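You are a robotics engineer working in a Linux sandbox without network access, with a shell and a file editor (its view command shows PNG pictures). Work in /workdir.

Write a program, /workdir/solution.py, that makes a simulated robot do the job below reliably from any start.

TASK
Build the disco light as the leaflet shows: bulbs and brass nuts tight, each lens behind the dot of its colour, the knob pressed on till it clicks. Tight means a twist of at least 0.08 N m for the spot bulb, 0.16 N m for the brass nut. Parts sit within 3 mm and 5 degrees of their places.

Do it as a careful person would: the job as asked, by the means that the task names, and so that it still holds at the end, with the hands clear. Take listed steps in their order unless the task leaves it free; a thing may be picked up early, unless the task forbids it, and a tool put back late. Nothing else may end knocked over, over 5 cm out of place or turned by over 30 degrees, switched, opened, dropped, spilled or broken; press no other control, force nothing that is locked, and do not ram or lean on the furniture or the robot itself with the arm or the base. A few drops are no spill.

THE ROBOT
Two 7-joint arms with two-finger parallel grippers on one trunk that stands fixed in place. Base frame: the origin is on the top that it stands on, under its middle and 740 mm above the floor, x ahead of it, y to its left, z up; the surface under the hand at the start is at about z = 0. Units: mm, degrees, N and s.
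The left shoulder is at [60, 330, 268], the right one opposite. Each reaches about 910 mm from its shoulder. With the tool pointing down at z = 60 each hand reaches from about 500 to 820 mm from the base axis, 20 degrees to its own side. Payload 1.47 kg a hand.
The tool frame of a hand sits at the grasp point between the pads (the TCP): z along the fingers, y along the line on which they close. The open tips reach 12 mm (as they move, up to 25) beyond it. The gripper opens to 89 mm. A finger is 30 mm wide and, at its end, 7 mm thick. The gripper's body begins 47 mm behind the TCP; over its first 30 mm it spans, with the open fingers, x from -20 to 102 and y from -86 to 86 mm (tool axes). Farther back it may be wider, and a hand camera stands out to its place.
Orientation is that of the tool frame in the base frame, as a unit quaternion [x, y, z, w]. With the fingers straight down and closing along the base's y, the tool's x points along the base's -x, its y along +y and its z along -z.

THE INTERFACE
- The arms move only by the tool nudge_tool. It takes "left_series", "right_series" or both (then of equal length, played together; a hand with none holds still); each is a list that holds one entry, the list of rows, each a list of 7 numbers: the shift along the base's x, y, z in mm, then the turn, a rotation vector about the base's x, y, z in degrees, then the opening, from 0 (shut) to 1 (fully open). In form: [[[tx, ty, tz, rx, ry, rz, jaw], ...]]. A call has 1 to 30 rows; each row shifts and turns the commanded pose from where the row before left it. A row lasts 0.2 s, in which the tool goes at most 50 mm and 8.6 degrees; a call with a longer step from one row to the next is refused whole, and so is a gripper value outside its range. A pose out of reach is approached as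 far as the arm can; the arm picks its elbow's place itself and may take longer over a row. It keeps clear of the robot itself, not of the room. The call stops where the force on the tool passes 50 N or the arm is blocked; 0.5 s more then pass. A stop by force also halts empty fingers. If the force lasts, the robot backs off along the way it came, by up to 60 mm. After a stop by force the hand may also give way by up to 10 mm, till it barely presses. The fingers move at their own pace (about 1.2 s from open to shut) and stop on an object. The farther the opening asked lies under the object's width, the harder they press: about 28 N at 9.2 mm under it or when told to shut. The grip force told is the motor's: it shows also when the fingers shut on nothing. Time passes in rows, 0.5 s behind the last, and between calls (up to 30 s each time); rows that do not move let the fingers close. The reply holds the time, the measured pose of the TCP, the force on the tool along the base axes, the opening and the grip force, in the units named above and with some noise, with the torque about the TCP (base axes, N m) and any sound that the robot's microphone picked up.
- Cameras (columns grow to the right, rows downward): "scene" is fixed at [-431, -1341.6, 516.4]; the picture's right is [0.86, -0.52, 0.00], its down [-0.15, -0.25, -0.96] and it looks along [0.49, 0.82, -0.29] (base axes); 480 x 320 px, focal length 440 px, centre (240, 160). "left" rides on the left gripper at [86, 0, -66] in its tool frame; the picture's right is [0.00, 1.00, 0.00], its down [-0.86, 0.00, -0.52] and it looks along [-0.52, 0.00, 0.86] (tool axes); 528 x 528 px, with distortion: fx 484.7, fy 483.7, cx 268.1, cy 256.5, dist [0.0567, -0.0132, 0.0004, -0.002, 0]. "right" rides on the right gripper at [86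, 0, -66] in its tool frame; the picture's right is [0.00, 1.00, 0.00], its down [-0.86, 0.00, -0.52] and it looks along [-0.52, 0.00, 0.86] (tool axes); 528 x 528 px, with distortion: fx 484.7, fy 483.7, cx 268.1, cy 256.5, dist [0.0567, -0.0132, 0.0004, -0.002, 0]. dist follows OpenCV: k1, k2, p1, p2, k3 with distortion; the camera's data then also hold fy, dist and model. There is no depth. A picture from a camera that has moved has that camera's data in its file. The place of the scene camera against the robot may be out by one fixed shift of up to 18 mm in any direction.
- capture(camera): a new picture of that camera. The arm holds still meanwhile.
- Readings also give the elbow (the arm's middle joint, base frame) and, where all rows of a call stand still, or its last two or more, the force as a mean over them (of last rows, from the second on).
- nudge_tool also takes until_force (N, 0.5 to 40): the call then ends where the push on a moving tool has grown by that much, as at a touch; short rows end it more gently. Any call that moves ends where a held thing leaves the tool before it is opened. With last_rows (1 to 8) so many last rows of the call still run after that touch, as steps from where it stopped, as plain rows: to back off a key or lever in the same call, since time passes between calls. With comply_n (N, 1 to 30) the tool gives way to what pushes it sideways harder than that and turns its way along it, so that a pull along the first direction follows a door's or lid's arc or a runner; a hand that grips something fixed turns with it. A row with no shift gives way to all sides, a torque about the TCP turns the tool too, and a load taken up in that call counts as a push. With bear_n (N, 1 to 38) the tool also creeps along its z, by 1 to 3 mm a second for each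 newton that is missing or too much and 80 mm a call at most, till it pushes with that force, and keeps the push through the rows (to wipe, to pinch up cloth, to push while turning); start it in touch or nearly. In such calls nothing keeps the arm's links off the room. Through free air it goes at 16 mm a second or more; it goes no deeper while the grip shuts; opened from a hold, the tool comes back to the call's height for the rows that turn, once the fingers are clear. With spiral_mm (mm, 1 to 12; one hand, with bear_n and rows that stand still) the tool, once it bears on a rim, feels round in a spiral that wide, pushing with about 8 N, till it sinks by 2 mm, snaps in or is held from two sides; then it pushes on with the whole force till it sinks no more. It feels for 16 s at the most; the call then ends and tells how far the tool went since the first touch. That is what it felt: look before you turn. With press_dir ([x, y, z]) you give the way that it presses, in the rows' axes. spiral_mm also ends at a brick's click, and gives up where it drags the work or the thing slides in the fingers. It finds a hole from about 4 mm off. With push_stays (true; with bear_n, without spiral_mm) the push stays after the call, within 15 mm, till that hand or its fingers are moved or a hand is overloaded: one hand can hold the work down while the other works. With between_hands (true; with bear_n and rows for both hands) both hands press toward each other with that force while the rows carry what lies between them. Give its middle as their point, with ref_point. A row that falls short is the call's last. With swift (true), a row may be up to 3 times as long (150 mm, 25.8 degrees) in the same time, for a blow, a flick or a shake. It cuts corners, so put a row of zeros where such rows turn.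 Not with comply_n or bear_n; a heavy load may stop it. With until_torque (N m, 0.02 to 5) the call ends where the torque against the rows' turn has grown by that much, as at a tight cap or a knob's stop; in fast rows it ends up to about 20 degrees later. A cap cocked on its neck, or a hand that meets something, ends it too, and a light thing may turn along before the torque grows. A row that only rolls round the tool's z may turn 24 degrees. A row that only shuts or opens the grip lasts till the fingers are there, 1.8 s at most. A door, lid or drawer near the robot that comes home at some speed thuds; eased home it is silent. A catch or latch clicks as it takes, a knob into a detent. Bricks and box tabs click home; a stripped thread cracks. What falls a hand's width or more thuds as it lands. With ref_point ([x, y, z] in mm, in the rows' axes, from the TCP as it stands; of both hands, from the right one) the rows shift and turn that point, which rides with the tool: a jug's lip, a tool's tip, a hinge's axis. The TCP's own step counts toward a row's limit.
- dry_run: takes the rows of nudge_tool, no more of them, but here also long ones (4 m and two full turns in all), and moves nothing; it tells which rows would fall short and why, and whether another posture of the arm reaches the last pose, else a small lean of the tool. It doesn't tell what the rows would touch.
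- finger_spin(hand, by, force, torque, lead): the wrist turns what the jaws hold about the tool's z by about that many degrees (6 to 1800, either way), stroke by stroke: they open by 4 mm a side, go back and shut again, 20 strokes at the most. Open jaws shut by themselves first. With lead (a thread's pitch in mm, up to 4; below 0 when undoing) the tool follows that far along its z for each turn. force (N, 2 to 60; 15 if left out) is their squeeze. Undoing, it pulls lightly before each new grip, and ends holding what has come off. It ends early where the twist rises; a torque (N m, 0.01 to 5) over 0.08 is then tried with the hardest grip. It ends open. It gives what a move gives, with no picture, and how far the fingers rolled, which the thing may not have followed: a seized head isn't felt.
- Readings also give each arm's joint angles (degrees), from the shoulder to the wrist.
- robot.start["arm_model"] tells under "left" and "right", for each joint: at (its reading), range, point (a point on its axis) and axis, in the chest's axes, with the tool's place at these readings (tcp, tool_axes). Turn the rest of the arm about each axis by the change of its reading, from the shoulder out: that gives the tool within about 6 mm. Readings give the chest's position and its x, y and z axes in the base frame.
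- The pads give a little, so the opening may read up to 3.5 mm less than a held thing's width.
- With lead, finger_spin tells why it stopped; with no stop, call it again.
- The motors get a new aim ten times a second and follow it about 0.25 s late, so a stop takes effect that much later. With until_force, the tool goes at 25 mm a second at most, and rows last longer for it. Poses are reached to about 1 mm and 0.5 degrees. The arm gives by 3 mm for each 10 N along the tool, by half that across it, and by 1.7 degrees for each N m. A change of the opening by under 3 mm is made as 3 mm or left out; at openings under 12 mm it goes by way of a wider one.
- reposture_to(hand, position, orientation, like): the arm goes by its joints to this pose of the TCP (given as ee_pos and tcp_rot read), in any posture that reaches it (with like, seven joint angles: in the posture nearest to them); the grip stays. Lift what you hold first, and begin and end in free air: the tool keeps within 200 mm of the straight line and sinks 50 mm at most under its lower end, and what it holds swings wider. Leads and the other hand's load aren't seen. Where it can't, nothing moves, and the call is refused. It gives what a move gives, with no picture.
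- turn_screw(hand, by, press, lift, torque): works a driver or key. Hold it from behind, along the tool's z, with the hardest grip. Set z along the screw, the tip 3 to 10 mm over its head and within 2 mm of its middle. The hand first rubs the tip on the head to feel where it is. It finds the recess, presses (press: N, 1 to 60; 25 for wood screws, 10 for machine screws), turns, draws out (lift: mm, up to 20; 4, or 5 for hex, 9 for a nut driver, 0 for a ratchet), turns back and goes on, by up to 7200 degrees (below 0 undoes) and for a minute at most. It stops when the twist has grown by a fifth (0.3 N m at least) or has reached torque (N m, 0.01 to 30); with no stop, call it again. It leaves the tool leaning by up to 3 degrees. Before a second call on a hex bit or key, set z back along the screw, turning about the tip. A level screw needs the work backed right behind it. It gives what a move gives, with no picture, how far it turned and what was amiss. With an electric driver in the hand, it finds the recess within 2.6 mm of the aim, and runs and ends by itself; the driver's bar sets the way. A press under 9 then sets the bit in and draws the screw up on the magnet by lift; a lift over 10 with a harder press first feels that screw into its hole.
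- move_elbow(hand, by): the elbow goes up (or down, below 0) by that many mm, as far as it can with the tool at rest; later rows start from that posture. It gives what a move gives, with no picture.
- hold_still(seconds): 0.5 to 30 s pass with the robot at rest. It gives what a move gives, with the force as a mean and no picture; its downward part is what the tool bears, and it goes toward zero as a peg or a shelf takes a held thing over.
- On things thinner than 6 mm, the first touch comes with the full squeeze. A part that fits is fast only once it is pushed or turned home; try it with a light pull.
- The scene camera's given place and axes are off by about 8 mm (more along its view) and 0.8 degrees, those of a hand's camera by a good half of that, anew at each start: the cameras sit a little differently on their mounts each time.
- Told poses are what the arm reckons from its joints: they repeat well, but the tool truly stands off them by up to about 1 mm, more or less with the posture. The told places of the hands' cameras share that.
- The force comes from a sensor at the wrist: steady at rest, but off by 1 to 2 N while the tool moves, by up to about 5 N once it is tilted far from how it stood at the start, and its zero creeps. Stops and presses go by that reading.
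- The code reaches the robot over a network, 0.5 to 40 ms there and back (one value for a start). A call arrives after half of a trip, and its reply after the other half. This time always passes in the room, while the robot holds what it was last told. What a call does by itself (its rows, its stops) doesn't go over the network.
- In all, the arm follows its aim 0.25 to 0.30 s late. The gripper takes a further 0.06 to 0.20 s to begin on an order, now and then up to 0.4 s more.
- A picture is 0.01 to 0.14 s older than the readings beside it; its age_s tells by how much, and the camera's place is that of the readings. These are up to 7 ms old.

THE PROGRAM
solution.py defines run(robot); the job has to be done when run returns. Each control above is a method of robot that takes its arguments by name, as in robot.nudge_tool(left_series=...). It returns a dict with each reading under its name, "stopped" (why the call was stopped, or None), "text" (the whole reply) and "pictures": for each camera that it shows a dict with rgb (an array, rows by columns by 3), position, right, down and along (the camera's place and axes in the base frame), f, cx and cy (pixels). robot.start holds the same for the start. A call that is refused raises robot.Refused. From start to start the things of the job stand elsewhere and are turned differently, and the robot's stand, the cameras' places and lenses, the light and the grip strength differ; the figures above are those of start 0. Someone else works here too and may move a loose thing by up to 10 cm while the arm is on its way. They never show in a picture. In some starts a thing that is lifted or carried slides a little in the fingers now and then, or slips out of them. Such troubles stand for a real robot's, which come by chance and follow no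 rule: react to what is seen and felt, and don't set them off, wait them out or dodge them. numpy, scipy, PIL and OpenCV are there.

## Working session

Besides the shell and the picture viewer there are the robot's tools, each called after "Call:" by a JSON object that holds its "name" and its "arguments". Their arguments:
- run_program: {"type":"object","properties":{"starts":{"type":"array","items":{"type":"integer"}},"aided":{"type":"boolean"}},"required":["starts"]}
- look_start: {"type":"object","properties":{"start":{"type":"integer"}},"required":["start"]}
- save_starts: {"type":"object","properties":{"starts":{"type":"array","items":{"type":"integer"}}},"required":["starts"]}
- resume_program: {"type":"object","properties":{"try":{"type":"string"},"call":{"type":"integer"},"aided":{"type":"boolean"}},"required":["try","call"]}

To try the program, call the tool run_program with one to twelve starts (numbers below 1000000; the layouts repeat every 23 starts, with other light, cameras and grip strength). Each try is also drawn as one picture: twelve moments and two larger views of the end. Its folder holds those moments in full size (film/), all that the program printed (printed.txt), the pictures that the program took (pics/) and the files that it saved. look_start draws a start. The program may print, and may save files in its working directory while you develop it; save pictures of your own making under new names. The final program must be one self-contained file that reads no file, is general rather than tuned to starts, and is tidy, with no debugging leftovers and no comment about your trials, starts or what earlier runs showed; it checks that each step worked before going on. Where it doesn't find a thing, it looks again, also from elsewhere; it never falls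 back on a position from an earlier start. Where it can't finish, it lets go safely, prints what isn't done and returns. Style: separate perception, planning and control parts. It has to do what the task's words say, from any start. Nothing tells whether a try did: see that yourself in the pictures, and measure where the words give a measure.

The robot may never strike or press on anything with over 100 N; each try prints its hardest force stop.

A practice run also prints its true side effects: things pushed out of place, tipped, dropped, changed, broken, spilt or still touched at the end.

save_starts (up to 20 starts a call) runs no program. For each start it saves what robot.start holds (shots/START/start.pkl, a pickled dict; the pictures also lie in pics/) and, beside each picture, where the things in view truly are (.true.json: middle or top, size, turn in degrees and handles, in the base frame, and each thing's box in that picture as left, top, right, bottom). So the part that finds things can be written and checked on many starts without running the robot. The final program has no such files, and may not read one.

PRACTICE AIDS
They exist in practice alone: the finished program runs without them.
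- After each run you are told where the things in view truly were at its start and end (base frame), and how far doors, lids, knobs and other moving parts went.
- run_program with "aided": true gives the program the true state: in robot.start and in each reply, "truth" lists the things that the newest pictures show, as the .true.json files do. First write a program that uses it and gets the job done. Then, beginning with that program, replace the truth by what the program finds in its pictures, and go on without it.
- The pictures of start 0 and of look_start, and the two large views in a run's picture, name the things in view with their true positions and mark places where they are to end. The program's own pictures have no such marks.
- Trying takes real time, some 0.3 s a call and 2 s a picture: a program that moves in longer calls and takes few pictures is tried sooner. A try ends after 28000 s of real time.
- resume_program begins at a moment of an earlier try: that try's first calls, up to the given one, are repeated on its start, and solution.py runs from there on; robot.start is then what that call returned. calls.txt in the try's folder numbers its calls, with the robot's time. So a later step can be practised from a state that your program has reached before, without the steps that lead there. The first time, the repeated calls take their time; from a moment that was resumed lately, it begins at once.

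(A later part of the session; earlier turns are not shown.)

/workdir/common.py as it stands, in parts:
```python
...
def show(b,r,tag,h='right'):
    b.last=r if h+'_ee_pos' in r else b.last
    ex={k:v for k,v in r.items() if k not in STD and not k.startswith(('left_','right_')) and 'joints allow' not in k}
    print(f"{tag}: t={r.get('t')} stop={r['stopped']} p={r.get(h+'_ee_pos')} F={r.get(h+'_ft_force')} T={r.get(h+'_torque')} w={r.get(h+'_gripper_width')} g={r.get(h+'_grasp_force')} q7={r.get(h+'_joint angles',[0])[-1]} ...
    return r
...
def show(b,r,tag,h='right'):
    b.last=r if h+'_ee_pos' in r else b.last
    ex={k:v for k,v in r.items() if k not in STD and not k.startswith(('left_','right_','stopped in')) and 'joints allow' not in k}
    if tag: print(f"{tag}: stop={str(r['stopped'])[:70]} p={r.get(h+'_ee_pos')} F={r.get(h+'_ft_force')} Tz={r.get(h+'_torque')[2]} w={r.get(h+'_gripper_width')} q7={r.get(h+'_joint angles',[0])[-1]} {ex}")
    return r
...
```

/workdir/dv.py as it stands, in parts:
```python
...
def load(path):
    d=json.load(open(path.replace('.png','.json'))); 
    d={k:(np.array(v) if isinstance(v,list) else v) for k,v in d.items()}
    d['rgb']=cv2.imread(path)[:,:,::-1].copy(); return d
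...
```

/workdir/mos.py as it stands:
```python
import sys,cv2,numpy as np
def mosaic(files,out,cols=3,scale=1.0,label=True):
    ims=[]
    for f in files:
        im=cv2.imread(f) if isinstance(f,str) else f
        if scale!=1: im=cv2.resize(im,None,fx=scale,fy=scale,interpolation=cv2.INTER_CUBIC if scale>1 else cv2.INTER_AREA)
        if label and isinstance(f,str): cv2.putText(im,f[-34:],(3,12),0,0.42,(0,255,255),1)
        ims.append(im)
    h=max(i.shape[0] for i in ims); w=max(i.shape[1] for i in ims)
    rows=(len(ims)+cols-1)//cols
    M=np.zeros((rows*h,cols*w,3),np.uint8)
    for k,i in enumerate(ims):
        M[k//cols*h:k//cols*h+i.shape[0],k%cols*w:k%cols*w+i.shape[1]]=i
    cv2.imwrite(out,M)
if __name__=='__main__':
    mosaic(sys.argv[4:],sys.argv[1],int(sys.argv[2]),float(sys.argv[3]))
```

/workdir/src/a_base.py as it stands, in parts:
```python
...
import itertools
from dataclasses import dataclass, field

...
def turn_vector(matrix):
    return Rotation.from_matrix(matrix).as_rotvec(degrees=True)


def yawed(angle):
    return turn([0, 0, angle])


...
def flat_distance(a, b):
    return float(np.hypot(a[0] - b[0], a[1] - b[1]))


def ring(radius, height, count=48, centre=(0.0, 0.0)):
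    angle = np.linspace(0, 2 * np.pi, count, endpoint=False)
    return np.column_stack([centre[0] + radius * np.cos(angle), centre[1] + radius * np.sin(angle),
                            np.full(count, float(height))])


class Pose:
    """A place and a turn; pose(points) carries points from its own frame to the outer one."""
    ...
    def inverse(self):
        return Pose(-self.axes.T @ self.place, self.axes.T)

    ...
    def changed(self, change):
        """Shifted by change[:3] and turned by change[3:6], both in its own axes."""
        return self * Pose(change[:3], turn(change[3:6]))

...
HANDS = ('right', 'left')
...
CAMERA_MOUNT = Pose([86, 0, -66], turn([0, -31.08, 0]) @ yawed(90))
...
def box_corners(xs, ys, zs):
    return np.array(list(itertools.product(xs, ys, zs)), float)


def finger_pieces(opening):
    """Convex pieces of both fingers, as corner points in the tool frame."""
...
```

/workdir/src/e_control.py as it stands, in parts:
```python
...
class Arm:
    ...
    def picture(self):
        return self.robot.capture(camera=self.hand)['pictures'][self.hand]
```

View /workdir/v/a.png

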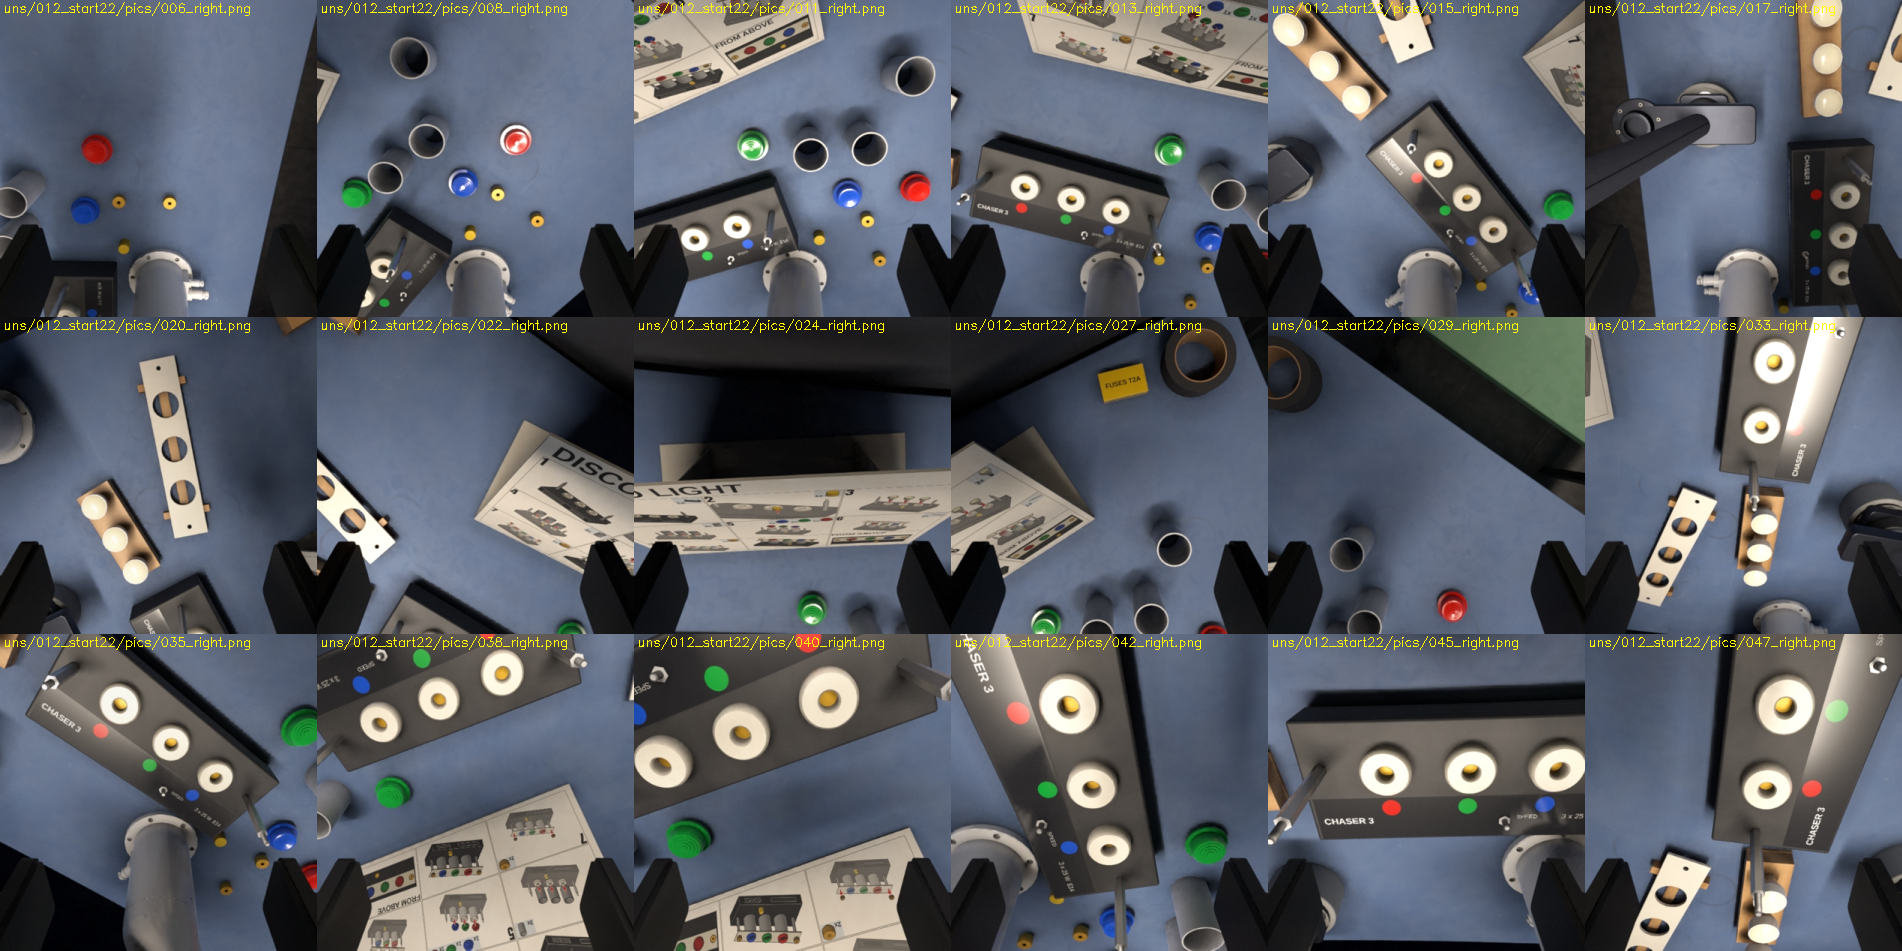

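```bash
cd /workdir; cat > src/c_see.py <<'E'

# ======================================================================================
# Perception
# ======================================================================================


class Camera:
    """What is learnt about one hand camera: how it sits on the hand and how it shows the bench."""

    def __init__(self):
        self.mount = CAMERA_MOUNT
        self.bench_colour = None
        self.calibrated = False

    def learn_colour(self, views):
        pixels = np.vstack([view.rgb[::6, ::6].reshape(-1, 3) for view in views])
        red, green, blue = pixels.T
        bluish = pixels[(blue > 1.2 * red) & (blue > green) & (blue < 2.5 * red) & (blue > 40)]
        brightness = bluish.sum(axis=1)
        self.bench_colour = np.median(bluish[brightness >= np.median(brightness)], axis=0)


def ramp(value, low, high):
    return np.clip((value - low) / (high - low), 0, 1)


class View:
    """One picture of a hand camera, with the pose of the tool when it was taken."""

    def __init__(self, picture, tool_place, opening, camera):
        told = np.column_stack([picture['right'], picture['down'], picture['along']])
        self.tool = Pose(tool_place, Rotation.from_matrix(told).as_matrix() @ CAMERA_MOUNT.axes.T)
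        self.camera, self.opening = camera, opening
        self.rgb = np.asarray(picture['rgb'], np.float32)
        self.focal = np.array([picture['f'], picture.get('fy', picture['f'])])
        self.centre = np.array([picture['cx'], picture['cy']])
        self.distortion = list(picture.get('dist', np.zeros(5)))

    @property
    def eye(self):
        return self.tool * self.camera.mount

    def project(self, points, eye=None):
        seen = (eye or self.eye).inverse()(points)
        depth = np.maximum(seen[..., 2], 5.0)
        x, y = seen[..., 0] / depth, seen[..., 1] / depth
        k1, k2, p1, p2, k3 = self.distortion
        square = np.minimum(x * x + y * y, 1.0)
        gain = 1 + square * (k1 + square * (k2 + square * k3))
        bent = np.stack([x * gain + 2 * p1 * x * y + p2 * (square + 2 * x * x),
                         y * gain + 2 * p2 * x * y + p1 * (square + 2 * y * y)], axis=-1)
        return bent * self.focal + self.centre

    def cover(self, pieces, grow=0):
        """Mask of the pixels that these convex pieces (base frame) fill."""
        mask = np.zeros(self.rgb.shape[:2], np.uint8)
        for piece in pieces:
            spots = np.clip(self.project(piece), -5000, 5000).astype(np.float32)
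            cv2.fillConvexPoly(mask, np.round(cv2.convexHull(spots) * 8).astype(np.int32), 1, shift=3)
        size = np.ones((2 * abs(grow) + 1,) * 2, np.uint8)
        return (cv2.dilate if grow > 0 else cv2.erode)(mask, size)

    def clear(self, hiding=()):
        """Mask of the pixels that neither the fingers nor the hiding pieces cover."""
        fingers = [self.tool(piece) for piece in finger_pieces(self.opening)]
        mask = 1 - self.cover(fingers + list(hiding), grow=4)
        mask[:3] = mask[-3:] = mask[:, :3] = mask[:, -3:] = 0
        return mask

    @cached_property
    def slopes(self):
        """Products of the colour gradients: xx, xy and yy."""
        smooth = cv2.GaussianBlur(self.rgb, (0, 0), 0.9)
        across, down = np.gradient(smooth, axis=1), np.gradient(smooth, axis=0)
        return np.dstack([(a * b).sum(axis=2) for a, b in ((across, across), (across, down), (down, down))])

    def edge_strength(self, spots, normals):
        """Colour change per pixel along the normals (n, 2) at the spots (n, m, 2)."""
        xx, xy, yy = np.moveaxis(sample(self.slopes, spots), -1, 0)
        x, y = normals[:, :1], normals[:, 1:]
        return np.sqrt(np.maximum(xx * x * x + 2 * xy * x * y + yy * y * y, 0))

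    def tint(self, name):
        """How much each pixel looks like that colour, judged against the colour of the bench."""
        colour = cv2.GaussianBlur(self.rgb, (0, 0), 0.7) / self.camera.bench_colour.astype(np.float32)
        total = colour.sum(axis=2)
        red, green, blue = np.moveaxis((colour + 0.06) / (total[..., None] + 0.18), -1, 0)
        tints = {
            'red': lambda: ramp(red - green, 0.28, 0.42),
            'green': lambda: ramp(green - np.maximum(red, blue), 0.04, 0.16),
            'blue': lambda: ramp(blue - red, 0.12, 0.24),
            'yellow': lambda: ramp(green - blue, 0.10, 0.18) * ramp(red, 0.36, 0.42),
            'white': lambda: ramp(total, 2.8, 4.4) * ramp(blue, 0.17, 0.22) * ramp(red - blue, 0.02, 0.06),
            'paper': lambda: ramp(total, 0.8, 1.6) * ramp(red - blue, 0.04, 0.09),
            'bright': lambda: ramp(total, 0.0, 4.0),
            'dot': lambda: np.maximum.reduce([tints[name]() for name in LENS_COLOURS])}
        return tints[name]().astype(np.float32)


def sample(image, spots):
    return cv2.remap(image, spots.astype(np.float32), None, cv2.INTER_LINEAR, borderValue=0)


# ---- Rough places: patterns in the view from above ----

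CELL = 2.0


def top_view(views, tint, height, centre, reach, hiding=()):
    """A tint as it lies in a level plane, averaged over the views, and where any of them sees it."""
    steps = np.arange(-round(reach / CELL), round(reach / CELL) + 1) * CELL
    x, y = np.meshgrid(centre[0] + steps, centre[1] + steps)
    plane = np.dstack([x, y, np.full_like(x, height)])
    total, count = np.zeros((2, *x.shape), np.float32)
    for view in views:
        spots = view.project(plane)
        seen = sample(view.clear(hiding).astype(np.float32), spots)
        total += seen * sample(view.tint(tint), spots)
        count += seen
    return plane, total / np.maximum(count, 1e-3), np.minimum(count, 1)


def search(views, pattern, centre, reach, hiding=(), most=8):
    """Poses within reach of the centre at which the pattern shows, the clearest first."""
    plane, tint, seen = top_view(views, pattern.tint, pattern.height, centre, reach + pattern.size, hiding)
    steps = np.arange(-round(pattern.size / CELL), round(pattern.size / CELL) + 1) * CELL
    offsets = np.dstack(np.meshgrid(steps, steps))

    def mean(region):
        kernel = (region / region.sum()).astype(np.float32)
        filtered = [cv2.filter2D(image, -1, kernel, borderType=cv2.BORDER_CONSTANT) for image in (tint * seen, seen)]
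        return filtered[0] / np.maximum(filtered[1], 0.7)

    best, best_yaw = np.zeros((2, *tint.shape), np.float32)
    for yaw in pattern.yaws:
        x, y = np.moveaxis(offsets @ yawed(yaw)[:2, :2], -1, 0)
        score = mean(pattern.inside(x, y)) - mean(pattern.around(x, y))
        best_yaw[score > best] = yaw
        best = np.maximum(best, score)
    peaks = (best == cv2.dilate(best, np.ones((15, 15)))) & (best > pattern.least)
    peaks &= np.linalg.norm(plane[..., :2] - centre[:2], axis=2) < reach
    order = np.argsort(-best[peaks])[:most]
    return [(float(score), Pose((*place[:2], pattern.floor), yawed(yaw)))
            for score, place, yaw in zip(best[peaks][order], plane[peaks][order], best_yaw[peaks][order])]


# ---- Exact places: a model's edges laid on the picture's ----

FAINTEST_EDGE = 3.5


def outline(view, piece, pose):
    """Points (own frame) along the silhouette of a convex piece, and its normals in the picture."""
    spots = view.project(pose(piece))
    order = cv2.convexHull(spots.astype(np.float32), returnPoints=False)[:, 0]
    order = np.r_[order, order[0]]
    sides = np.diff(spots[order], axis=0)
    lengths = np.linalg.norm(sides, axis=1) + 1e-9
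    ends = np.r_[0, np.cumsum(lengths)]
    along = np.linspace(0, ends[-1], int(np.clip(ends[-1] / 3, 12, 160)), endpoint=False)
    side = np.searchsorted(ends, along, side='right') - 1
    points = np.column_stack([np.interp(along, ends, column) for column in piece[order].T])
    return points, sides[side][:, ::-1] * (1, -1) / lengths[side][:, None]


class Edges:
    """The edges of a shape that one view should show, and where they are found in it."""

    def __init__(self, view, shape, pose, hiding=()):
        self.view = view
        clear = view.clear(hiding)
        fill = view.cover([pose(piece) for piece in shape.pieces], grow=-2) if len(shape.pieces) > 1 else 0
        points, normals = [], []
        for pieces, mask in ((shape.pieces, clear * (1 - fill)), (shape.marks, clear)):
            for piece in pieces:
                rim, across = outline(view, piece, pose)
                shown = sample(mask.astype(np.float32), view.project(pose(rim))[None])[0] > 0.5
                points.append(rim[shown])
                normals.append(across[shown])
        self.points, self.normals = np.vstack(points), np.vstack(normals)
        self.spots = view.project(pose(self.points))
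        self.found = self.spots
        self.weight = np.zeros(len(self.points))

    def best_shift(self, reach):
        """The shift in the picture that lays most of the outline on edges."""
        steps = np.arange(-reach, reach + 1.0)
        shifts = np.dstack(np.meshgrid(steps, steps)).reshape(-1, 2)
        strength = self.view.edge_strength(self.spots[:, None] + shifts, self.normals)
        return shifts[np.argmax((strength / (strength + 4 * FAINTEST_EDGE)).sum(axis=0))]

    def match(self, window, reach=0):
        """Find the nearest clear edge across each point, within window pixels."""
        spots = self.spots + (self.best_shift(reach) if reach else 0)
        steps = np.arange(-np.ceil(window) - 1, np.ceil(window) + 2)
        strength = self.view.edge_strength(spots[:, None] + steps[:, None] * self.normals[:, None], self.normals)
        before, here, after = strength[:, :-2], strength[:, 1:-1], strength[:, 2:]
        crest = (here >= before) & (here > after) & (here > FAINTEST_EDGE)
        pick = np.argmax(crest * np.sqrt(here) / (1 + (steps[1:-1] / window) ** 2), axis=1)
        before, here, after, crest = (a[np.arange(len(pick)), pick] for a in (before, here, after, crest))
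        offset = steps[1:-1][pick] + 0.5 * (after - before) / np.maximum(2 * here - before - after, 1e-6)
        self.found = spots + (crest * offset)[:, None] * self.normals
        self.weight = crest * here / (here + 2 * FAINTEST_EDGE)
        return self

    def misses(self, pose, eye=None):
        return ((self.view.project(pose(self.points), eye) - self.found) * self.normals).sum(axis=1)

    def hits(self, pose):
        return int(((np.abs(self.misses(pose)) < 1.2) & (self.weight > 0)).sum())


def shown_edges(views, shape, pose, hiding=()):
    edges = [Edges(view, shape, pose, hiding) for view in views]
    return [each for each in edges if len(each.points) >= 10]


def solve(misses, count):
    return least_squares(misses, np.zeros(count), loss='cauchy', f_scale=0.5, xtol=1e-4, ftol=1e-4).x


ON_BENCH, ON_BENCH_TURNING, ANYWHERE = (0, 1), (0, 1, 5), (0, 1, 2, 3, 4)


def fit(views, shape, pose, free, hiding=(), reach=5):
    """The pose near this one that suits the pictures best, and the share of its edges that show."""
    spread = np.eye(6)[list(free)]
    support = 0.0
    for window, shift in ((4.0, reach), (2.5, 0), (2.0, 0)):
        edges = [each.match(window, shift) for each in shown_edges(views, shape, pose, hiding)]
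        if not edges:
            return pose, 0.0

        def misses(change):
            moved = pose.changed(change @ spread)
            return np.concatenate([each.misses(moved) * each.weight for each in edges] + [0.05 * change])

        pose = pose.changed(solve(misses, len(free)) @ spread)
        support = sum(each.hits(pose) for each in edges) / sum(len(each.points) for each in edges)
    return pose, support


def calibrate(camera, views, shape, pose, hiding=()):
    """Learn how the camera sits on the hand from views of the case; gives the case's pose."""
    spread = np.eye(6)[list(ON_BENCH_TURNING)]
    for window, shift in ((5.0, 20), (4.0, 6), (2.5, 0), (2.0, 0)):
        edges = [each.match(window, shift) for each in shown_edges(views, shape, pose, hiding)]

        def misses(change):
            mount, moved = camera.mount.changed(change[:6]), pose.changed(change[6:] @ spread)
            return np.concatenate([each.misses(moved, each.view.tool * mount) * each.weight for each in edges]
                                  + [0.05 * change])

        change = solve(misses, 9)
        camera.mount, pose = camera.mount.changed(change[:6]), pose.changed(change[6:] @ spread)
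    return pose, sum(each.hits(pose) for each in edges) / max(sum(len(each.points) for each in edges), 1)
E
cat > src/b_things.py <<'E'


# ---- The things of the job ----

@dataclass(eq=False)
class Shape:
    """Convex pieces, as corner points in the thing's own frame, and further edges that show on it."""
    pieces: list
    marks: list = field(default_factory=list)


def lathe(*profile, centre=(0.0, 0.0)):
    """Convex piece turned from (radius, height) pairs."""
    return np.vstack([ring(radius, height, centre=centre) for radius, height in profile])


@dataclass(eq=False)
class Pattern:
    """How a thing looks from above: a tint that fills `inside` and is missing `around`."""
    tint: str
    height: float
    size: float
    inside: Callable
    around: Callable
    least: float = 0.3
    floor: float = 0.0
    yaws: tuple = (0,)


def rings(inner, outer, centres=(0,)):
    return lambda x, y: np.any([(np.hypot(x - c, y) >= inner) & (np.hypot(x - c, y) <= outer)
                                for c in centres], axis=0)


def strip(length, near, far):
    return lambda x, y: (np.abs(x) <= length / 2) & (y >= near) & (y <= far)


# The case's frame: origin on the bench under its middle, x along its length, y toward the sockets.
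LAMP_X, LAMP_Y, DOT_Y, POST_X, SHAFT = (-75, 0, 75), 20, -24, (-135, 135), (37.5, -42)
CASE_TOP = 50
LENS_COLOURS = ('red', 'green', 'blue')

CASE_BOX = box_corners((-155, 155), (-65, 65), (0, CASE_TOP))
DOTS = [ring(9, CASE_TOP, centre=(x, DOT_Y)) for x in LAMP_X]
SOCKETS = [lathe((23, 50), (23, 61.5), (20.5, 64), centre=(x, LAMP_Y)) for x in LAMP_X]
BARE_CASE = Shape([], DOTS + SOCKETS)
DOTS_PATTERN = Pattern('dot', CASE_TOP, 92, rings(0, 7, LAMP_X), rings(12, 17, LAMP_X), 0.3,
                       yaws=tuple(range(0, 180, 4)))
LEAFLET_PATTERN = Pattern('paper', 0, 250, strip(420, 2, 70),
                          lambda x, y: strip(480, -25, 25)(x, y) & ~strip(424, -2, 25)(x, y), 0.3,
                          yaws=tuple(range(0, 360, 3)))


@dataclass(eq=False)
class Kind:
    name: str
    shape: Shape
    pattern: Pattern


KNOB = Kind('knob', Shape([lathe((10.5, 0), (10.5, 19))]),
            Pattern('yellow', 12, 24, rings(0, 9), rings(17, 22)))
NUT = Kind('nut', Shape([lathe((12, 0), (12, 16))]),
           Pattern('yellow', 10, 24, rings(0, 10), rings(17, 22)))
BULB = Kind('bulb', Shape([lathe((8, 22), (19.5, 50), (19.5, 60), (15, 64))]),
            Pattern('white', 64, 30, rings(0, 16), rings(23, 29), floor=6))
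BARREL = Kind('barrel', Shape([lathe((26, 0), (26, 76))], [ring(24, 76)]),
              Pattern('bright', 76, 28, rings(23.5, 26.5), rings(17, 22), least=0.15))
LENS_SHAPE = Shape([lathe((23, 0), (23, 7)), lathe((26, 7), (26, 10)),
                    lathe((21, 10), (21, 22), (18.5, 25.5), (8, 28.5))])
LENSES = {colour: Kind(f'{colour} lens', LENS_SHAPE, Pattern(colour, 14, 40, rings(0, 23), rings(32, 38)))
          for colour in LENS_COLOURS}
PLATE = Kind('front plate',
             Shape([box_corners((-150, 150), (-29, 29), (0, 4))], [ring(22, 4, centre=(x, 0)) for x in LAMP_X]),
             Pattern('white', 18, 166, lambda x, y: strip(296, -27, 27)(x, y) & ~rings(0, 24, LAMP_X)(x, y),
                     lambda x, y: strip(324, -40, 40)(x, y) & ~strip(308, -33, 33)(x, y) | rings(0, 18, LAMP_X)(x, y),
                     floor=14, yaws=tuple(range(0, 180, 3))))
E
sed -i 's/^from dataclasses import dataclass, field/from dataclasses import dataclass, field\nfrom functools import cached_property\nfrom typing import Callable/' src/a_base.py
cat > dev.py <<'E'
import glob,pickle,time,sys
for _f in sorted(glob.glob('/workdir/src/*.py')): exec(compile(open(_f).read(),_f,'exec'))
from mos import mosaic
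np.set_printoptions(precision=2,suppress=True,linewidth=170)
def loadrun(path):
    log=pickle.load(open(path+'/log.pkl','rb')); cams={h:Camera() for h in HANDS}; V=[]
    for l in log:
        v=View(l['pic'],l['p'],l['w'],cams[l['hand']]); v.tag=l['tag']; v.truth=l.get('truth',[]); v.hand=l['hand']; V.append(v)
    for h in HANDS:
        vs=[v for v in V if v.hand==h][:18]
        if vs: cams[h].learn_colour(vs)
    T={}
    for v in V:
        for t in v.truth: T[t['name'],round(t['centre'][0]/4),round(t['centre'][1]/4)]=t
    return V,cams,list(T.values())
def overlay(v,shape,pose,hiding=(),scale=3,pad=14,size=None,gamma=0.7):
    e=Edges(v,shape,pose,hiding)
    if len(e.points)<3: return None
    e.match(2.0)
    lo=np.maximum(e.spots.min(0)-pad,0).astype(int); hi=np.minimum(e.spots.max(0)+pad,528).astype(int)
    if size: scale=size/max(hi-lo)
    im=(255*(v.rgb[lo[1]:hi[1],lo[0]:hi[0],::-1]/255)**gamma).astype('u1'); im=cv2.resize(im,None,fx=scale,fy=scale,interpolation=cv2.INTER_CUBIC)
    ok=(np.abs(e.misses(pose))<1.2)&(e.weight>0)
    for s,o in zip(e.spots,ok): cv2.circle(im,tuple(np.round((s-lo+0.5)*scale-0.5).astype(int).tolist()),1,(255,0,255) if o else (0,255,255),-1)
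    return im
E
cat > t1.py <<'E'
exec(open('dev.py').read())
for run in sys.argv[1:]:
    V,cams,T=loadrun(run); cam=cams['right']; S=[v for v in V if v.tag=='survey']; C=[v for v in V if v.tag=='calib']
    print(run,cam.bench_colour)
    t=time.time(); c=search(S,DOTS_PATTERN,np.array([300,-200,0.]),480); print('dots',time.time()-t,[(round(s,2),p.place,p.yaw) for s,p in c])
    best=max((fit(S,BARE_CASE,c[0][1]*Pose([0,0,0],yawed(a))*Pose([0,-DOT_Y,0]),ON_BENCH_TURNING,reach=10) for a in(0,180)),key=lambda r:r[1])
    print(best[0].place,best[0].yaw,best[1],time.time()-t)
    pose,sup=calibrate(cam,C,BARE_CASE,best[0]); e=CAMERA_MOUNT.inverse()*cam.mount
    print('calib',pose.place,round(pose.yaw,2),round(sup,2),e.place,turn_vector(e.axes),time.time()-t,[(x['centre'],x['yaw']) for x in T if 'case' in x['name']])
    for v in C:
        p,s=fit([v],BARE_CASE,pose,ON_BENCH_TURNING); print('   ',(p.place-pose.place)[:2],round(p.yaw-pose.yaw,2),round(s,2),end='')
    print()
    for k in (KNOB,NUT,BULB,BARREL,*LENSES.values(),PLATE):
        t=time.time(); out=[]
        for s,p in search(V,k.pattern,np.array([300,-200,0.]),560):
            p2,sup=fit(V,k.shape,p,ON_BENCH_TURNING if k is PLATE else ON_BENCH)
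            near=min(T,key=lambda x:flat_distance(x['centre'],p2.place)+(9 if x['name'] in('bulb block','plate rest') else 0)); d=p2.place[:2]-near['centre'][:2]
            out.append(f"{s:.2f}/{sup:.2f} {near['name'][-6:] if np.abs(d).max()<8 else 'X'}{np.round(d,1) if np.abs(d).max()<8 else np.round(p2.place[:2])}")
        print(k.name,round(time.time()-t,1),'; '.join(out))
    t=time.time(); print('leaflet',[(round(s,2),p([0,96,0]),p.yaw) for s,p in search(V,LEAFLET_PATTERN,np.array([300,-200,0.]),480,most=2)],[(x['centre'],x['yaw']) for x in T if 'leaf' in x['name']],time.time()-t)
E
python3 t1.py runs/012_start7 runs/012_start22 runs/012_start12
```

```text
runs/012_start7 [ 92. 108. 130.]
dots 3.268832206726074 []Traceback (most recent call last):
  File "/workdir/t1.py", line 6, in <module>
    best=max((fit(S,BARE_CASE,c[0][1]*Pose([0,0,0],yawed(a))*Pose([0,-DOT_Y,0]),ON_BENCH_TURNING,reach=10) for a in(0,180)),key=lambda r:r[1])
  File "/workdir/t1.py", line 6, in <genexpr>
    best=max((fit(S,BARE_CASE,c[0][1]*Pose([0,0,0],yawed(a))*Pose([0,-DOT_Y,0]),ON_BENCH_TURNING,reach=10) for a in(0,180)),key=lambda r:r[1])
                              ~^^^
IndexError: list index out of range
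```

```bash
cd /workdir; cat > t2.py <<'E'
exec(open('dev.py').read())
V,cams,T=loadrun(sys.argv[1]); S=[v for v in V if v.tag=='survey']
ims=[]
for tint,h in (('dot',50),('white',64),('yellow',10),('bright',76),('paper',0),('blue',14)):
    pl,t,seen=top_view(S,tint,h,np.array([300,-200.]),560)
    ims.append(np.dstack([t*255,t*255,t*255+(1-seen)*80]).clip(0,255).astype('u1')[::-1,::-1].transpose(1,0,2).copy())
mosaic(ims,'v/a.png',3,1)
E
python3 t2.py runs/012_start7
```

```text
(no output)
```

View /workdir/v/a.png

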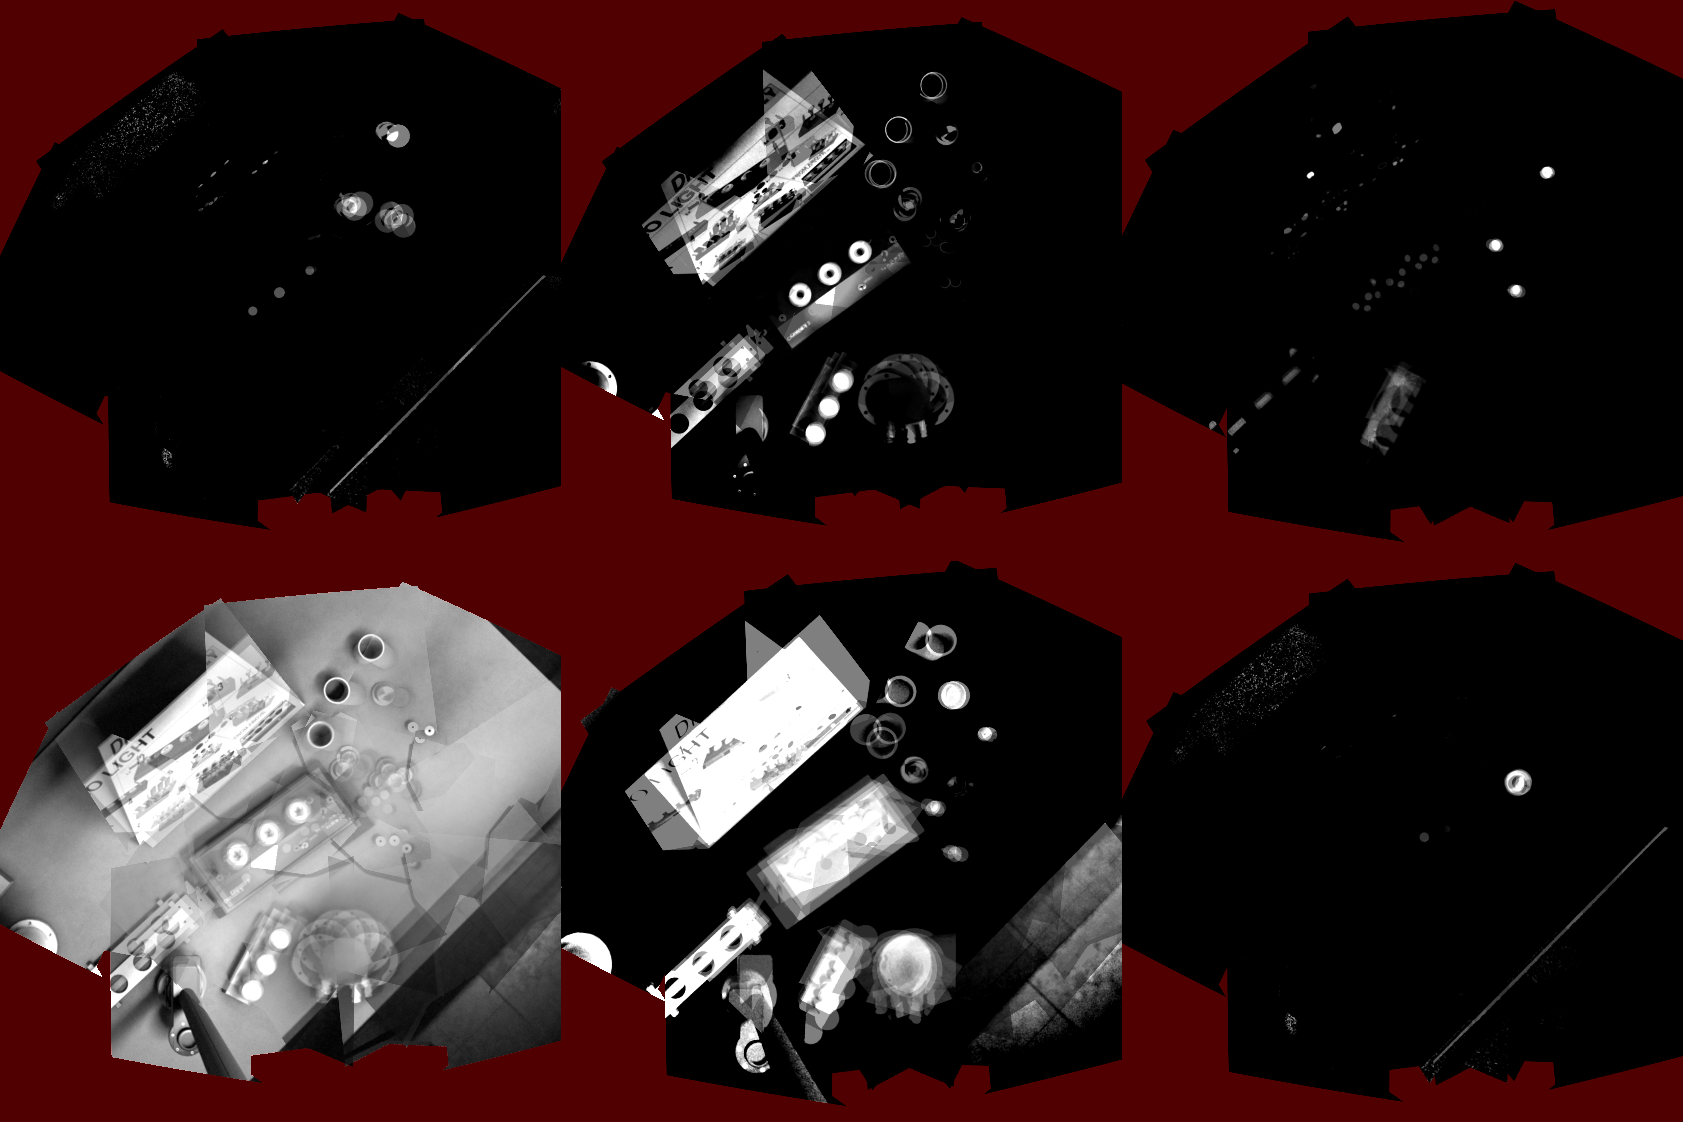

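```bash
cd /workdir; python3 - <<'E'
s=open('src/c_see.py').read()
s=s.replace("""'dot': lambda: np.maximum.reduce([tints[name]() for name in LENS_COLOURS])}""","""'vivid': lambda: ramp(np.ptp(colour / GREY, axis=2), 0.2, 0.5)}""")
s=s.replace('''def ramp(value''','''GREY = np.array([1.15, 1.0, 0.85])  # a colourless thing, as a multiple of the bench's colour


def ramp(value''')
open('src/c_see.py','w').write(s)
s=open('src/b_things.py').read()
s=s.replace("Pattern('dot',","Pattern('vivid',")
s=s.replace("LEAFLET_PATTERN =","""SOCKETS_PATTERN = Pattern('white', 62, 108, rings(12, 21, LAMP_X), rings(26, 32, LAMP_X), 0.3,
                          yaws=tuple(range(0, 180, 4)))
LEAFLET_PATTERN =""")
open('src/b_things.py','w').write(s)
s=open('t1.py').read()
s=s.replace("    best=max(","    c=search(S,SOCKETS_PATTERN,np.array([300,-200,0.]),480); print('sock',time.time()-t,[(round(s,2),p.place,round(p.yaw)) for s,p in c])\n    best=max(").replace('-DOT_Y','-LAMP_Y').replace("p.place,p.yaw) for s,p in c","p.place,round(p.yaw)) for s,p in c[:3]")
open('t1.py','w').write(s)
E
python3 t1.py runs/012_start7 runs/012_start22 runs/012_start12
```

```text
runs/012_start7 [ 92. 108. 130.]
dots 3.3861870765686035 [(0.64, array([ 278., -202.,    0.]), 124), (0.57, array([  4., 136.,   0.]), 132), (0.53, array([ 312., -180.,    0.]), 124)]
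sock 6.496880531311035 [(0.83, array([ 314., -178.,    0.]), 124), (0.58, array([ 356., -238.,    0.]), 124), (0.55, array([ 272., -116.,    0.]), 124), (0.41, array([  46., -176.,    0.]), 152), (0.37, array([ 260., -192.,    0.]), 80), (0.36, array([ -82., -164.,    0.]), 12), (0.36, array([332., -74.,   0.]), 36), (0.36, array([ 240., -166.,    0.]), 172)]
[ 298.36 -189.03    0.  ] -54.44679328309849 0.42857142857142855 6.776982069015503
calib [ 302.93 -186.72    0.  ] -42.38 0.58 [-14.99   0.58  -4.7 ] [  0.75   5.93 -10.24] 7.160238742828369 [([303.0, -187.0, 73.0], -55.0)]
    [ 0.04 -0.18] -0.26 0.69    [0.4  0.95] 0.09 0.45    [-0.89 -0.16] 0.55 0.67    [ 0.02 -0.06] 0.12 0.63    [-0.12 -0.19] -0.14 0.53    [ 0.01 -0.1 ] 0.07 0.63    [0.01 0.12] -0.04 0.71
knob 0.7 0.50/0.35 X[ 567. -545.]; 0.46/0.32 X[ 579. -436.]; 0.40/0.31 X[643. -69.]; 0.36/0.38 X[ 418. -368.]; 0.36/0.37 X[ 338. -426.]
nut 0.6 0.50/0.32 X[ 567. -545.]; 0.45/0.37 X[ 581. -437.]; 0.36/0.35 X[645. -75.]; 0.35/0.31 X[ 420. -368.]; 0.34/0.39 X[ 338. -428.]
bulb 0.8 0.61/0.32 X[31. 97.]; 0.58/0.46 X[-27. 127.]; 0.55/0.33 X[ 317. -171.]; 0.54/0.22 X[82. 61.]; 0.45/0.36 X[ 373. -223.]; 0.44/0.28 X[665. -58.]; 0.44/0.32 X[ 260. -120.]; 0.38/0.21 X[130. 245.]
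barrel 0.8 0.46/0.35 X[ 721. -391.]; 0.32/0.06 X[ -86. -162.]; 0.31/0.24 X[  2. -16.]; 0.31/0.13 X[ 51. 163.]; 0.30/0.19 X[ 79. 236.]; 0.30/0.33 X[ 619. -338.]; 0.29/0.23 X[ 14. 125.]; 0.26/0.14 X[ 783. -136.]
red lens 0.5 0.38/0.30 X[ 643. -358.]
green lens 0.4 
blue lens 0.4 
front plate 3.6 0.41/0.40  plate[1.5 1.1]; 0.34/0.54 X[  2. 129.]
leaflet [(0.62, array([529.57, -41.67,   0.  ]), 144.0), (0.6, array([581.57, -79.67,   0.  ]), 144.0)] [([506.0, -23.0, 133.0], -48.0)] 6.93621039390564
runs/012_start22 [104. 116. 140.]
dots 3.097698211669922 [(0.99, array([ 176., -206.,    0.]), 92), (0.71, array([312., 164.,   0.]), 76), (0.66, array([ 174., -132.,    0.]), 92)]
sock 6.076831579208374 [(0.77, array([ 220., -204.,    0.]), 92), (0.53, array([ 224., -278.,    0.]), 92), (0.52, array([ 216., -130.,    0.]), 92), (0.47, array([318., 200.,   0.]), 76), (0.46, array([196., -56.,   0.]), 104), (0.4, array([338., 274.,   0.]), 72), (0.37, array([170.,  68.,   0.]), 96), (0.37, array([298., 128.,   0.]), 76)]
[ 201.03 -205.07    0.  ] -86.76091259659503 0.6135593220338983 6.337962627410889
calib [ 189.08 -175.37    0.  ] -118.37 0.6 [51.7   6.88 -1.84] [ -0.24 -16.52  26.9 ] 6.8211283683776855 [([203.0, -202.0, 73.0], -87.0)]
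    [-0.21 -0.55] 0.18 0.35    [ 0.53 -0.02] -0.07 0.63    [ 0.03 -0.06] -0.11 0.64    [ 0.09 -0.03] -0.03 0.67    [-0.22  0.09] -0.01 0.65    [-0.11 -0.06] -0.02 0.67    [-0.55  0.37] -0.33 0.57
knob 0.5 0.50/0.49 X[  -7. -394.]; 0.49/0.40 X[ -88. -352.]; 0.47/0.48 X[-131. -374.]; 0.31/0.22 X[ 195. -511.]
nut 0.5 0.49/0.52 X[  -9. -395.]; 0.47/0.37 X[ -90. -352.]; 0.45/0.36 X[-132. -376.]
bulb 0.8 0.61/0.15 X[415. 322.]; 0.61/0.62 X[100. 252.]; 0.54/0.39 X[ 206. -185.]; 0.46/0.16 X[ 88. 211.]; 0.45/0.34 X[ 242. -118.]; 0.45/0.23 X[294. 217.]; 0.44/0.38 X[ 171. -251.]; 0.42/0.13 X[ 581. -170.]
barrel 0.8 0.60/0.08 X[  35. -528.]; 0.35/0.19 X[418. 320.]; 0.30/0.25 X[-202. -295.]; 0.27/0.12 X[704.  78.]; 0.23/0.30 X[  40. -378.]; 0.22/0.14 X[ 819. -307.]; 0.21/0.15 X[  48. -450.]; 0.21/0.15 X[399. 311.]
red lens 0.5 0.38/0.30 X[ 270. -654.]
green lens 0.5 0.44/0.40 X[ 239. -359.]
blue lens 0.5 0.39/0.40 X[  53. -408.]
front plate 3.6 
leaflet [(0.39, array([194.7 , -76.33,   0.  ]), 72.0), (0.38, array([238.33, 282.43,   0.  ]), 54.0)] [([539.0, -267.0, 133.0], -82.0)] 7.158854007720947
runs/012_start12 [109. 121. 147.]
dots 3.201894521713257 [(0.62, array([732., -28.,   0.]), 92), (0.56, array([ 308., -160.,    0.]), 136), (0.44, array([712.,  46.,   0.]), 104)]
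sock 6.0769126415252686 [(0.79, array([ 338., -130.,    0.]), 136), (0.53, array([284., -78.,   0.]), 136), (0.53, array([ 392., -182.,    0.]), 136), (0.46, array([ 64., 198.,   0.]), 140), (0.41, array([118., 152.,   0.]), 140), (0.37, array([ 276., -152.,    0.]), 84), (0.37, array([ 760., -190.,    0.]), 140), (0.36, array([ 394., -256.,    0.]), 92)]
[ 322.83 -142.88    0.  ] -45.055000062695235 0.33620689655172414 6.328309059143066
calib [ 330.94 -145.12    0.  ] -18.95 0.64 [-33.27   1.85   4.95] [  0.28  13.55 -22.62] 6.686467409133911 [([330.0, -146.0, 73.0], -45.0)]
    [-0.03 -0.04] 0.06 0.71    [0.39 1.09] -0.04 0.42    [-0.47 -0.6 ] 0.55 0.71    [ 0.2  -0.01] 0.03 0.78    [-0.12 -0.09] -0.08 0.68    [ 0.09 -0.02] -0.02 0.64    [-0.02  0.04] 0.06 0.8
knob 0.5 0.84/0.45 X[803.  34.]; 0.37/0.43 X[ 528. -303.]; 0.32/0.21 X[ 509. -501.]
nut 0.5 0.75/0.67 X[802.  33.]; 0.35/0.36 X[ 530. -302.]; 0.31/0.21 X[ 503. -509.]
bulb 0.8 0.50/0.33 X[ 409. -150.]; 0.49/0.18 X[58. -7.]; 0.48/0.44 X[-178. -413.]; 0.44/0.30 X[834. -76.]; 0.44/0.31 X[ 266. -101.]; 0.43/0.21 X[-105. -458.]; 0.42/0.32 X[ 338. -125.]; 0.39/0.33 X[692.  -3.]
barrel 0.8 0.47/0.09 X[624. 146.]; 0.29/0.17 X[ 791. -190.]; 0.29/0.33 X[742.  85.]; 0.26/0.08 X[ -37. -156.]; 0.26/0.10 X[578. 170.]; 0.25/0.59 X[ 548. -100.]; 0.25/0.24 X[ 839. -108.]; 0.23/0.22 X[ 635. -350.]
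red lens 0.5 0.33/0.24 X[ 542. -577.]
green lens 0.5 0.37/0.28 X[ 395. -339.]
blue lens 0.4 
front plate 3.3 
leaflet [(0.44, array([ 331.67, -132.7 ,    0.  ]), -18.000000000000014), (0.4, array([719.58,  -5.54,   0.  ]), -153.0)] [([653.0, -35.0, 133.0], -44.0)] 6.870085954666138
```

```bash
cd /workdir; sed -i 's/calibrate(cam,C,/calibrate(cam,V,/' t1.py; cat >> t1.py <<'E'
    pickle.dump((cam.mount.place,cam.mount.axes,pose.place,pose.axes),open(run+'/cal.pkl','wb'))
    ims=[overlay(v,Shape([],[m]),pose,size=230) for v in C[2:7] for m in (SOCKETS[1],DOTS[1])]
    mosaic([i for i in ims if i is not None],'v/a.png',5,1)
E
python3 t1.py runs/012_start22 runs/012_start12 runs/012_start7 | grep -v '^dots\|^sock' | cut -c1-300
```

```text
runs/012_start22 [104. 116. 140.]
[ 201.03 -205.07    0.  ] -86.76091259659503 0.6135593220338983 6.447614669799805
calib [ 203.12 -203.37    0.  ] -86.91 0.64 [ 1.23 -5.15 -9.77] [-0.15 -0.11  0.04] 6.931773662567139 [([203.0, -202.0, 73.0], -87.0)]
    [ 0.03 -0.89] 0.13 0.37    [0.62 0.37] -0.01 0.65    [0.01 0.07] -0.08 0.63    [0.19 0.02] 0.0 0.65    [-0.25 -0.11] 0.06 0.66    [-0.14 -0.08] -0.05 0.67    [-0.52 -0.14] -0.36 0.59
knob 0.8 0.98/0.65 ss nut[ 0.8 -0.4]; 0.97/0.77 ss nut[ 0.4 -0.4]; 0.89/0.75 d knob[ 0.3 -0.2]; 0.59/0.54 X[ 655. -602.]; 0.59/0.44 X[ 678. -607.]; 0.52/0.38 X[571. 269.]; 0.41/0.40 X[332. 247.]; 0.39/0.40  plate[-1.8  5.9]
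nut 0.8 0.97/0.69 ss nut[ 0.7 -1.1]; 0.96/0.76 ss nut[-0.4 -1. ]; 0.83/0.47 d knob[-0.1 -0.9]; 0.56/0.44 X[ 677. -608.]; 0.56/0.44 X[ 652. -603.]; 0.49/0.67 X[587. 275.]; 0.39/0.50 X[332. 251.]; 0.37/0.51 X[314. 178.]
bulb 0.8 0.89/0.66 t bulb[ 0.2 -1.6]; 0.85/0.60 t bulb[-0.4 -0.6]; 0.82/0.66 t bulb[-0.1 -1.1]; 0.70/0.48 X[ 222. -203.]; 0.69/0.45 X[ 218. -128.]; 0.69/0.48 X[ 227. -277.]; 0.51/0.26 X[333. 202.]; 0.48/0.26 X[316. 207.]
barrel 0.9 0.61/0.78 barrel[-0.7 -1.2]; 0.61/0.88 barrel[-0.1 -0.6]; 0.53/0.86 barrel[-0.8 -0.4]; 0.32/0.30 X[ 60. 286.]; 0.30/0.00 X[-38. 157.]; 0.27/0.19 X[-118. -471.]; 0.22/0.07 X[-118. -507.]; 0.18/0.32 X[-93. -10.]
red lens 0.5 0.75/0.77 d lens[-1.3 -0.8]
green lens 0.6 0.88/0.66 n lens[-0.6 -1.4]
blue lens 0.5 0.75/0.68 e lens[-0.6 -0.8]
front plate 4.1 0.93/0.86  plate[-0.1 -1.2]; 0.59/0.65 X[334. 240.]; 0.56/0.47 X[298.  95.]; 0.54/0.49 X[352. 313.]; 0.36/0.25 X[279.  22.]; 0.30/0.08 X[466. 289.]
leaflet [(0.9, array([ 534.82, -266.98,    0.  ]), -81.00000000000001), (0.63, array([273.27, 238.85,   0.  ]), 75.0)] [([539.0, -267.0, 133.0], -82.0)] 7.254351615905762
runs/012_start12 [109. 121. 147.]
[ 322.83 -142.88    0.  ] -45.055000062695235 0.33620689655172414 6.391548156738281
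calib [ 331.25 -145.46    0.  ] -45.18 0.63 [ 5.94 -5.14  1.6 ] [-0.06  0.11 -0.11] 6.909090518951416 [([330.0, -146.0, 73.0], -45.0)]
    [0.19 0.4 ] 0.07 0.71    [0.47 0.45] -0.02 0.38    [-0.38 -0.25] 0.59 0.7    [-0.07 -0.19] 0.05 0.75    [-0.14 -0.23] -0.08 0.67    [ 0.03 -0.17] 0.06 0.6    [-0.08  0.01] 0.04 0.77
knob 0.6 0.96/0.69 ss nut[1.1 0. ]; 0.95/0.84 d knob[1.3 0. ]; 0.92/0.84 ss nut[ 0.8 -0.6]; 0.31/0.43 X[122. 128.]
nut 0.5 0.94/0.69 ss nut[2.2 0.1]; 0.94/0.55 d knob[ 3.3 -0.2]; 0.92/0.60 ss nut[2.1 0. ]; 0.31/0.36 X[122. 125.]
bulb 0.8 0.95/0.68 t bulb[2. 1.]; 0.93/0.73 t bulb[2.6 1.1]; 0.93/0.71 t bulb[2.6 0.9]; 0.72/0.44 X[ 399. -185.]; 0.71/0.44 X[291. -78.]; 0.71/0.39 X[ 346. -130.]; 0.69/0.14 X[131. 157.]; 0.62/0.24 X[ 84. 204.]
barrel 0.8 0.48/0.90 barrel[ 1.2 -0.5]; 0.48/0.81 barrel[2.2 0.2]; 0.41/0.93 barrel[ 1.3 -0.6]; 0.38/0.29 X[ 806. -143.]; 0.35/0.26 X[ 797. -105.]; 0.28/0.25 X[605.  72.]; 0.27/0.13 X[100. 241.]; 0.27/0.22 X[ 814. -204.]
red lens 0.5 0.89/0.85 d lens[ 1.7 -0.9]
green lens 0.5 0.92/0.67 n lens[ 0.8 -0.9]
blue lens 0.5 0.84/0.62 e lens[ 0.9 -0.6]
front plate 3.9 0.80/0.88  plate[0.5 1.5]; 0.72/0.86 X[ 75. 171.]; 0.49/0.74 X[ 18. 219.]; 0.45/0.51 X[190.  74.]; 0.30/0.23 X[ 88. 316.]
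leaflet [(0.83, array([655.88, -36.12,   0.  ]), -45.000000000000014), (0.74, array([ 53.59, 113.39,   0.  ]), 141.0)] [([653.0, -35.0, 133.0], -44.0)] 7.144234657287598
runs/012_start7 [ 92. 108. 130.]
[ 298.36 -189.03    0.  ] -54.44679328309849 0.42857142857142855 6.482607126235962
calib [ 303.08 -186.56    0.  ] -54.7 0.59 [ 3.75 -1.13 -5.27] [ 0.62 -0.28  0.42] 6.953244924545288 [([303.0, -187.0, 73.0], -55.0)]
    [-0.09  0.14] 0.01 0.63    [0.56 0.27] 0.02 0.44    [-0.7  -0.05] 0.54 0.66    [-0.08 -0.2 ] 0.1 0.64    [-0.03 -0.25] -0.22 0.52    [ 0.04 -0.16] 0.05 0.63    [-0.    0.13] -0.01 0.69
knob 0.6 1.00/0.70 ss nut[0.5 1.5]; 0.98/0.83 d knob[0.  0.5]; 0.96/0.68 ss nut[0.5 0.4]; 0.42/0.32 X[611. -68.]
nut 0.6 0.98/0.73 ss nut[0.5 0.6]; 0.95/0.52 d knob[ 1.6 -0.1]; 0.95/0.62 ss nut[1.4 0.3]; 0.38/0.29 X[610. -71.]
bulb 0.8 0.96/0.69 t bulb[0.8 0.5]; 0.95/0.71 t bulb[1.  0.1]; 0.95/0.78 t bulb[0.9 0.8]; 0.74/0.43 X[ 364. -237.]; 0.71/0.40 X[ 275. -113.]; 0.71/0.32 X[ 318. -176.]; 0.70/0.43 X[ 84. 277.]; 0.62/0.30 X[ 35. 102.]
barrel 0.8 0.52/0.68 barrel[0.6 0.1]; 0.49/0.69 barrel[0.5 0.4]; 0.48/0.82 barrel[0.3 0.5]; 0.32/0.23 X[ 24. 135.]; 0.32/0.11 X[-156. -154.]; 0.26/0.08 X[ 50. 137.]; 0.25/0.13 X[ 21. 178.]; 0.25/0.22  plate[ 7.5 -2.2]
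red lens 0.5 0.82/0.77 d lens[ 0.6 -0.1]
green lens 0.5 0.76/0.71 n lens[0.4 0.8]
blue lens 0.5 0.78/0.69 e lens[-0.4  0.5]
front plate 4.1 0.83/0.90  plate[-0.   0.2]; 0.58/0.87 X[ 11. 139.]; 0.45/0.51 X[113.  29.]; 0.37/0.29 X[164. -26.]; 0.32/0.77 X[-40. 195.]
leaflet [(0.87, array([503.34, -21.76,   0.  ]), -48.000000000000036), (0.68, array([510.66, -18.24,   0.  ]), 132.0)] [([506.0, -23.0, 133.0], -48.0)] 6.939262866973877
```

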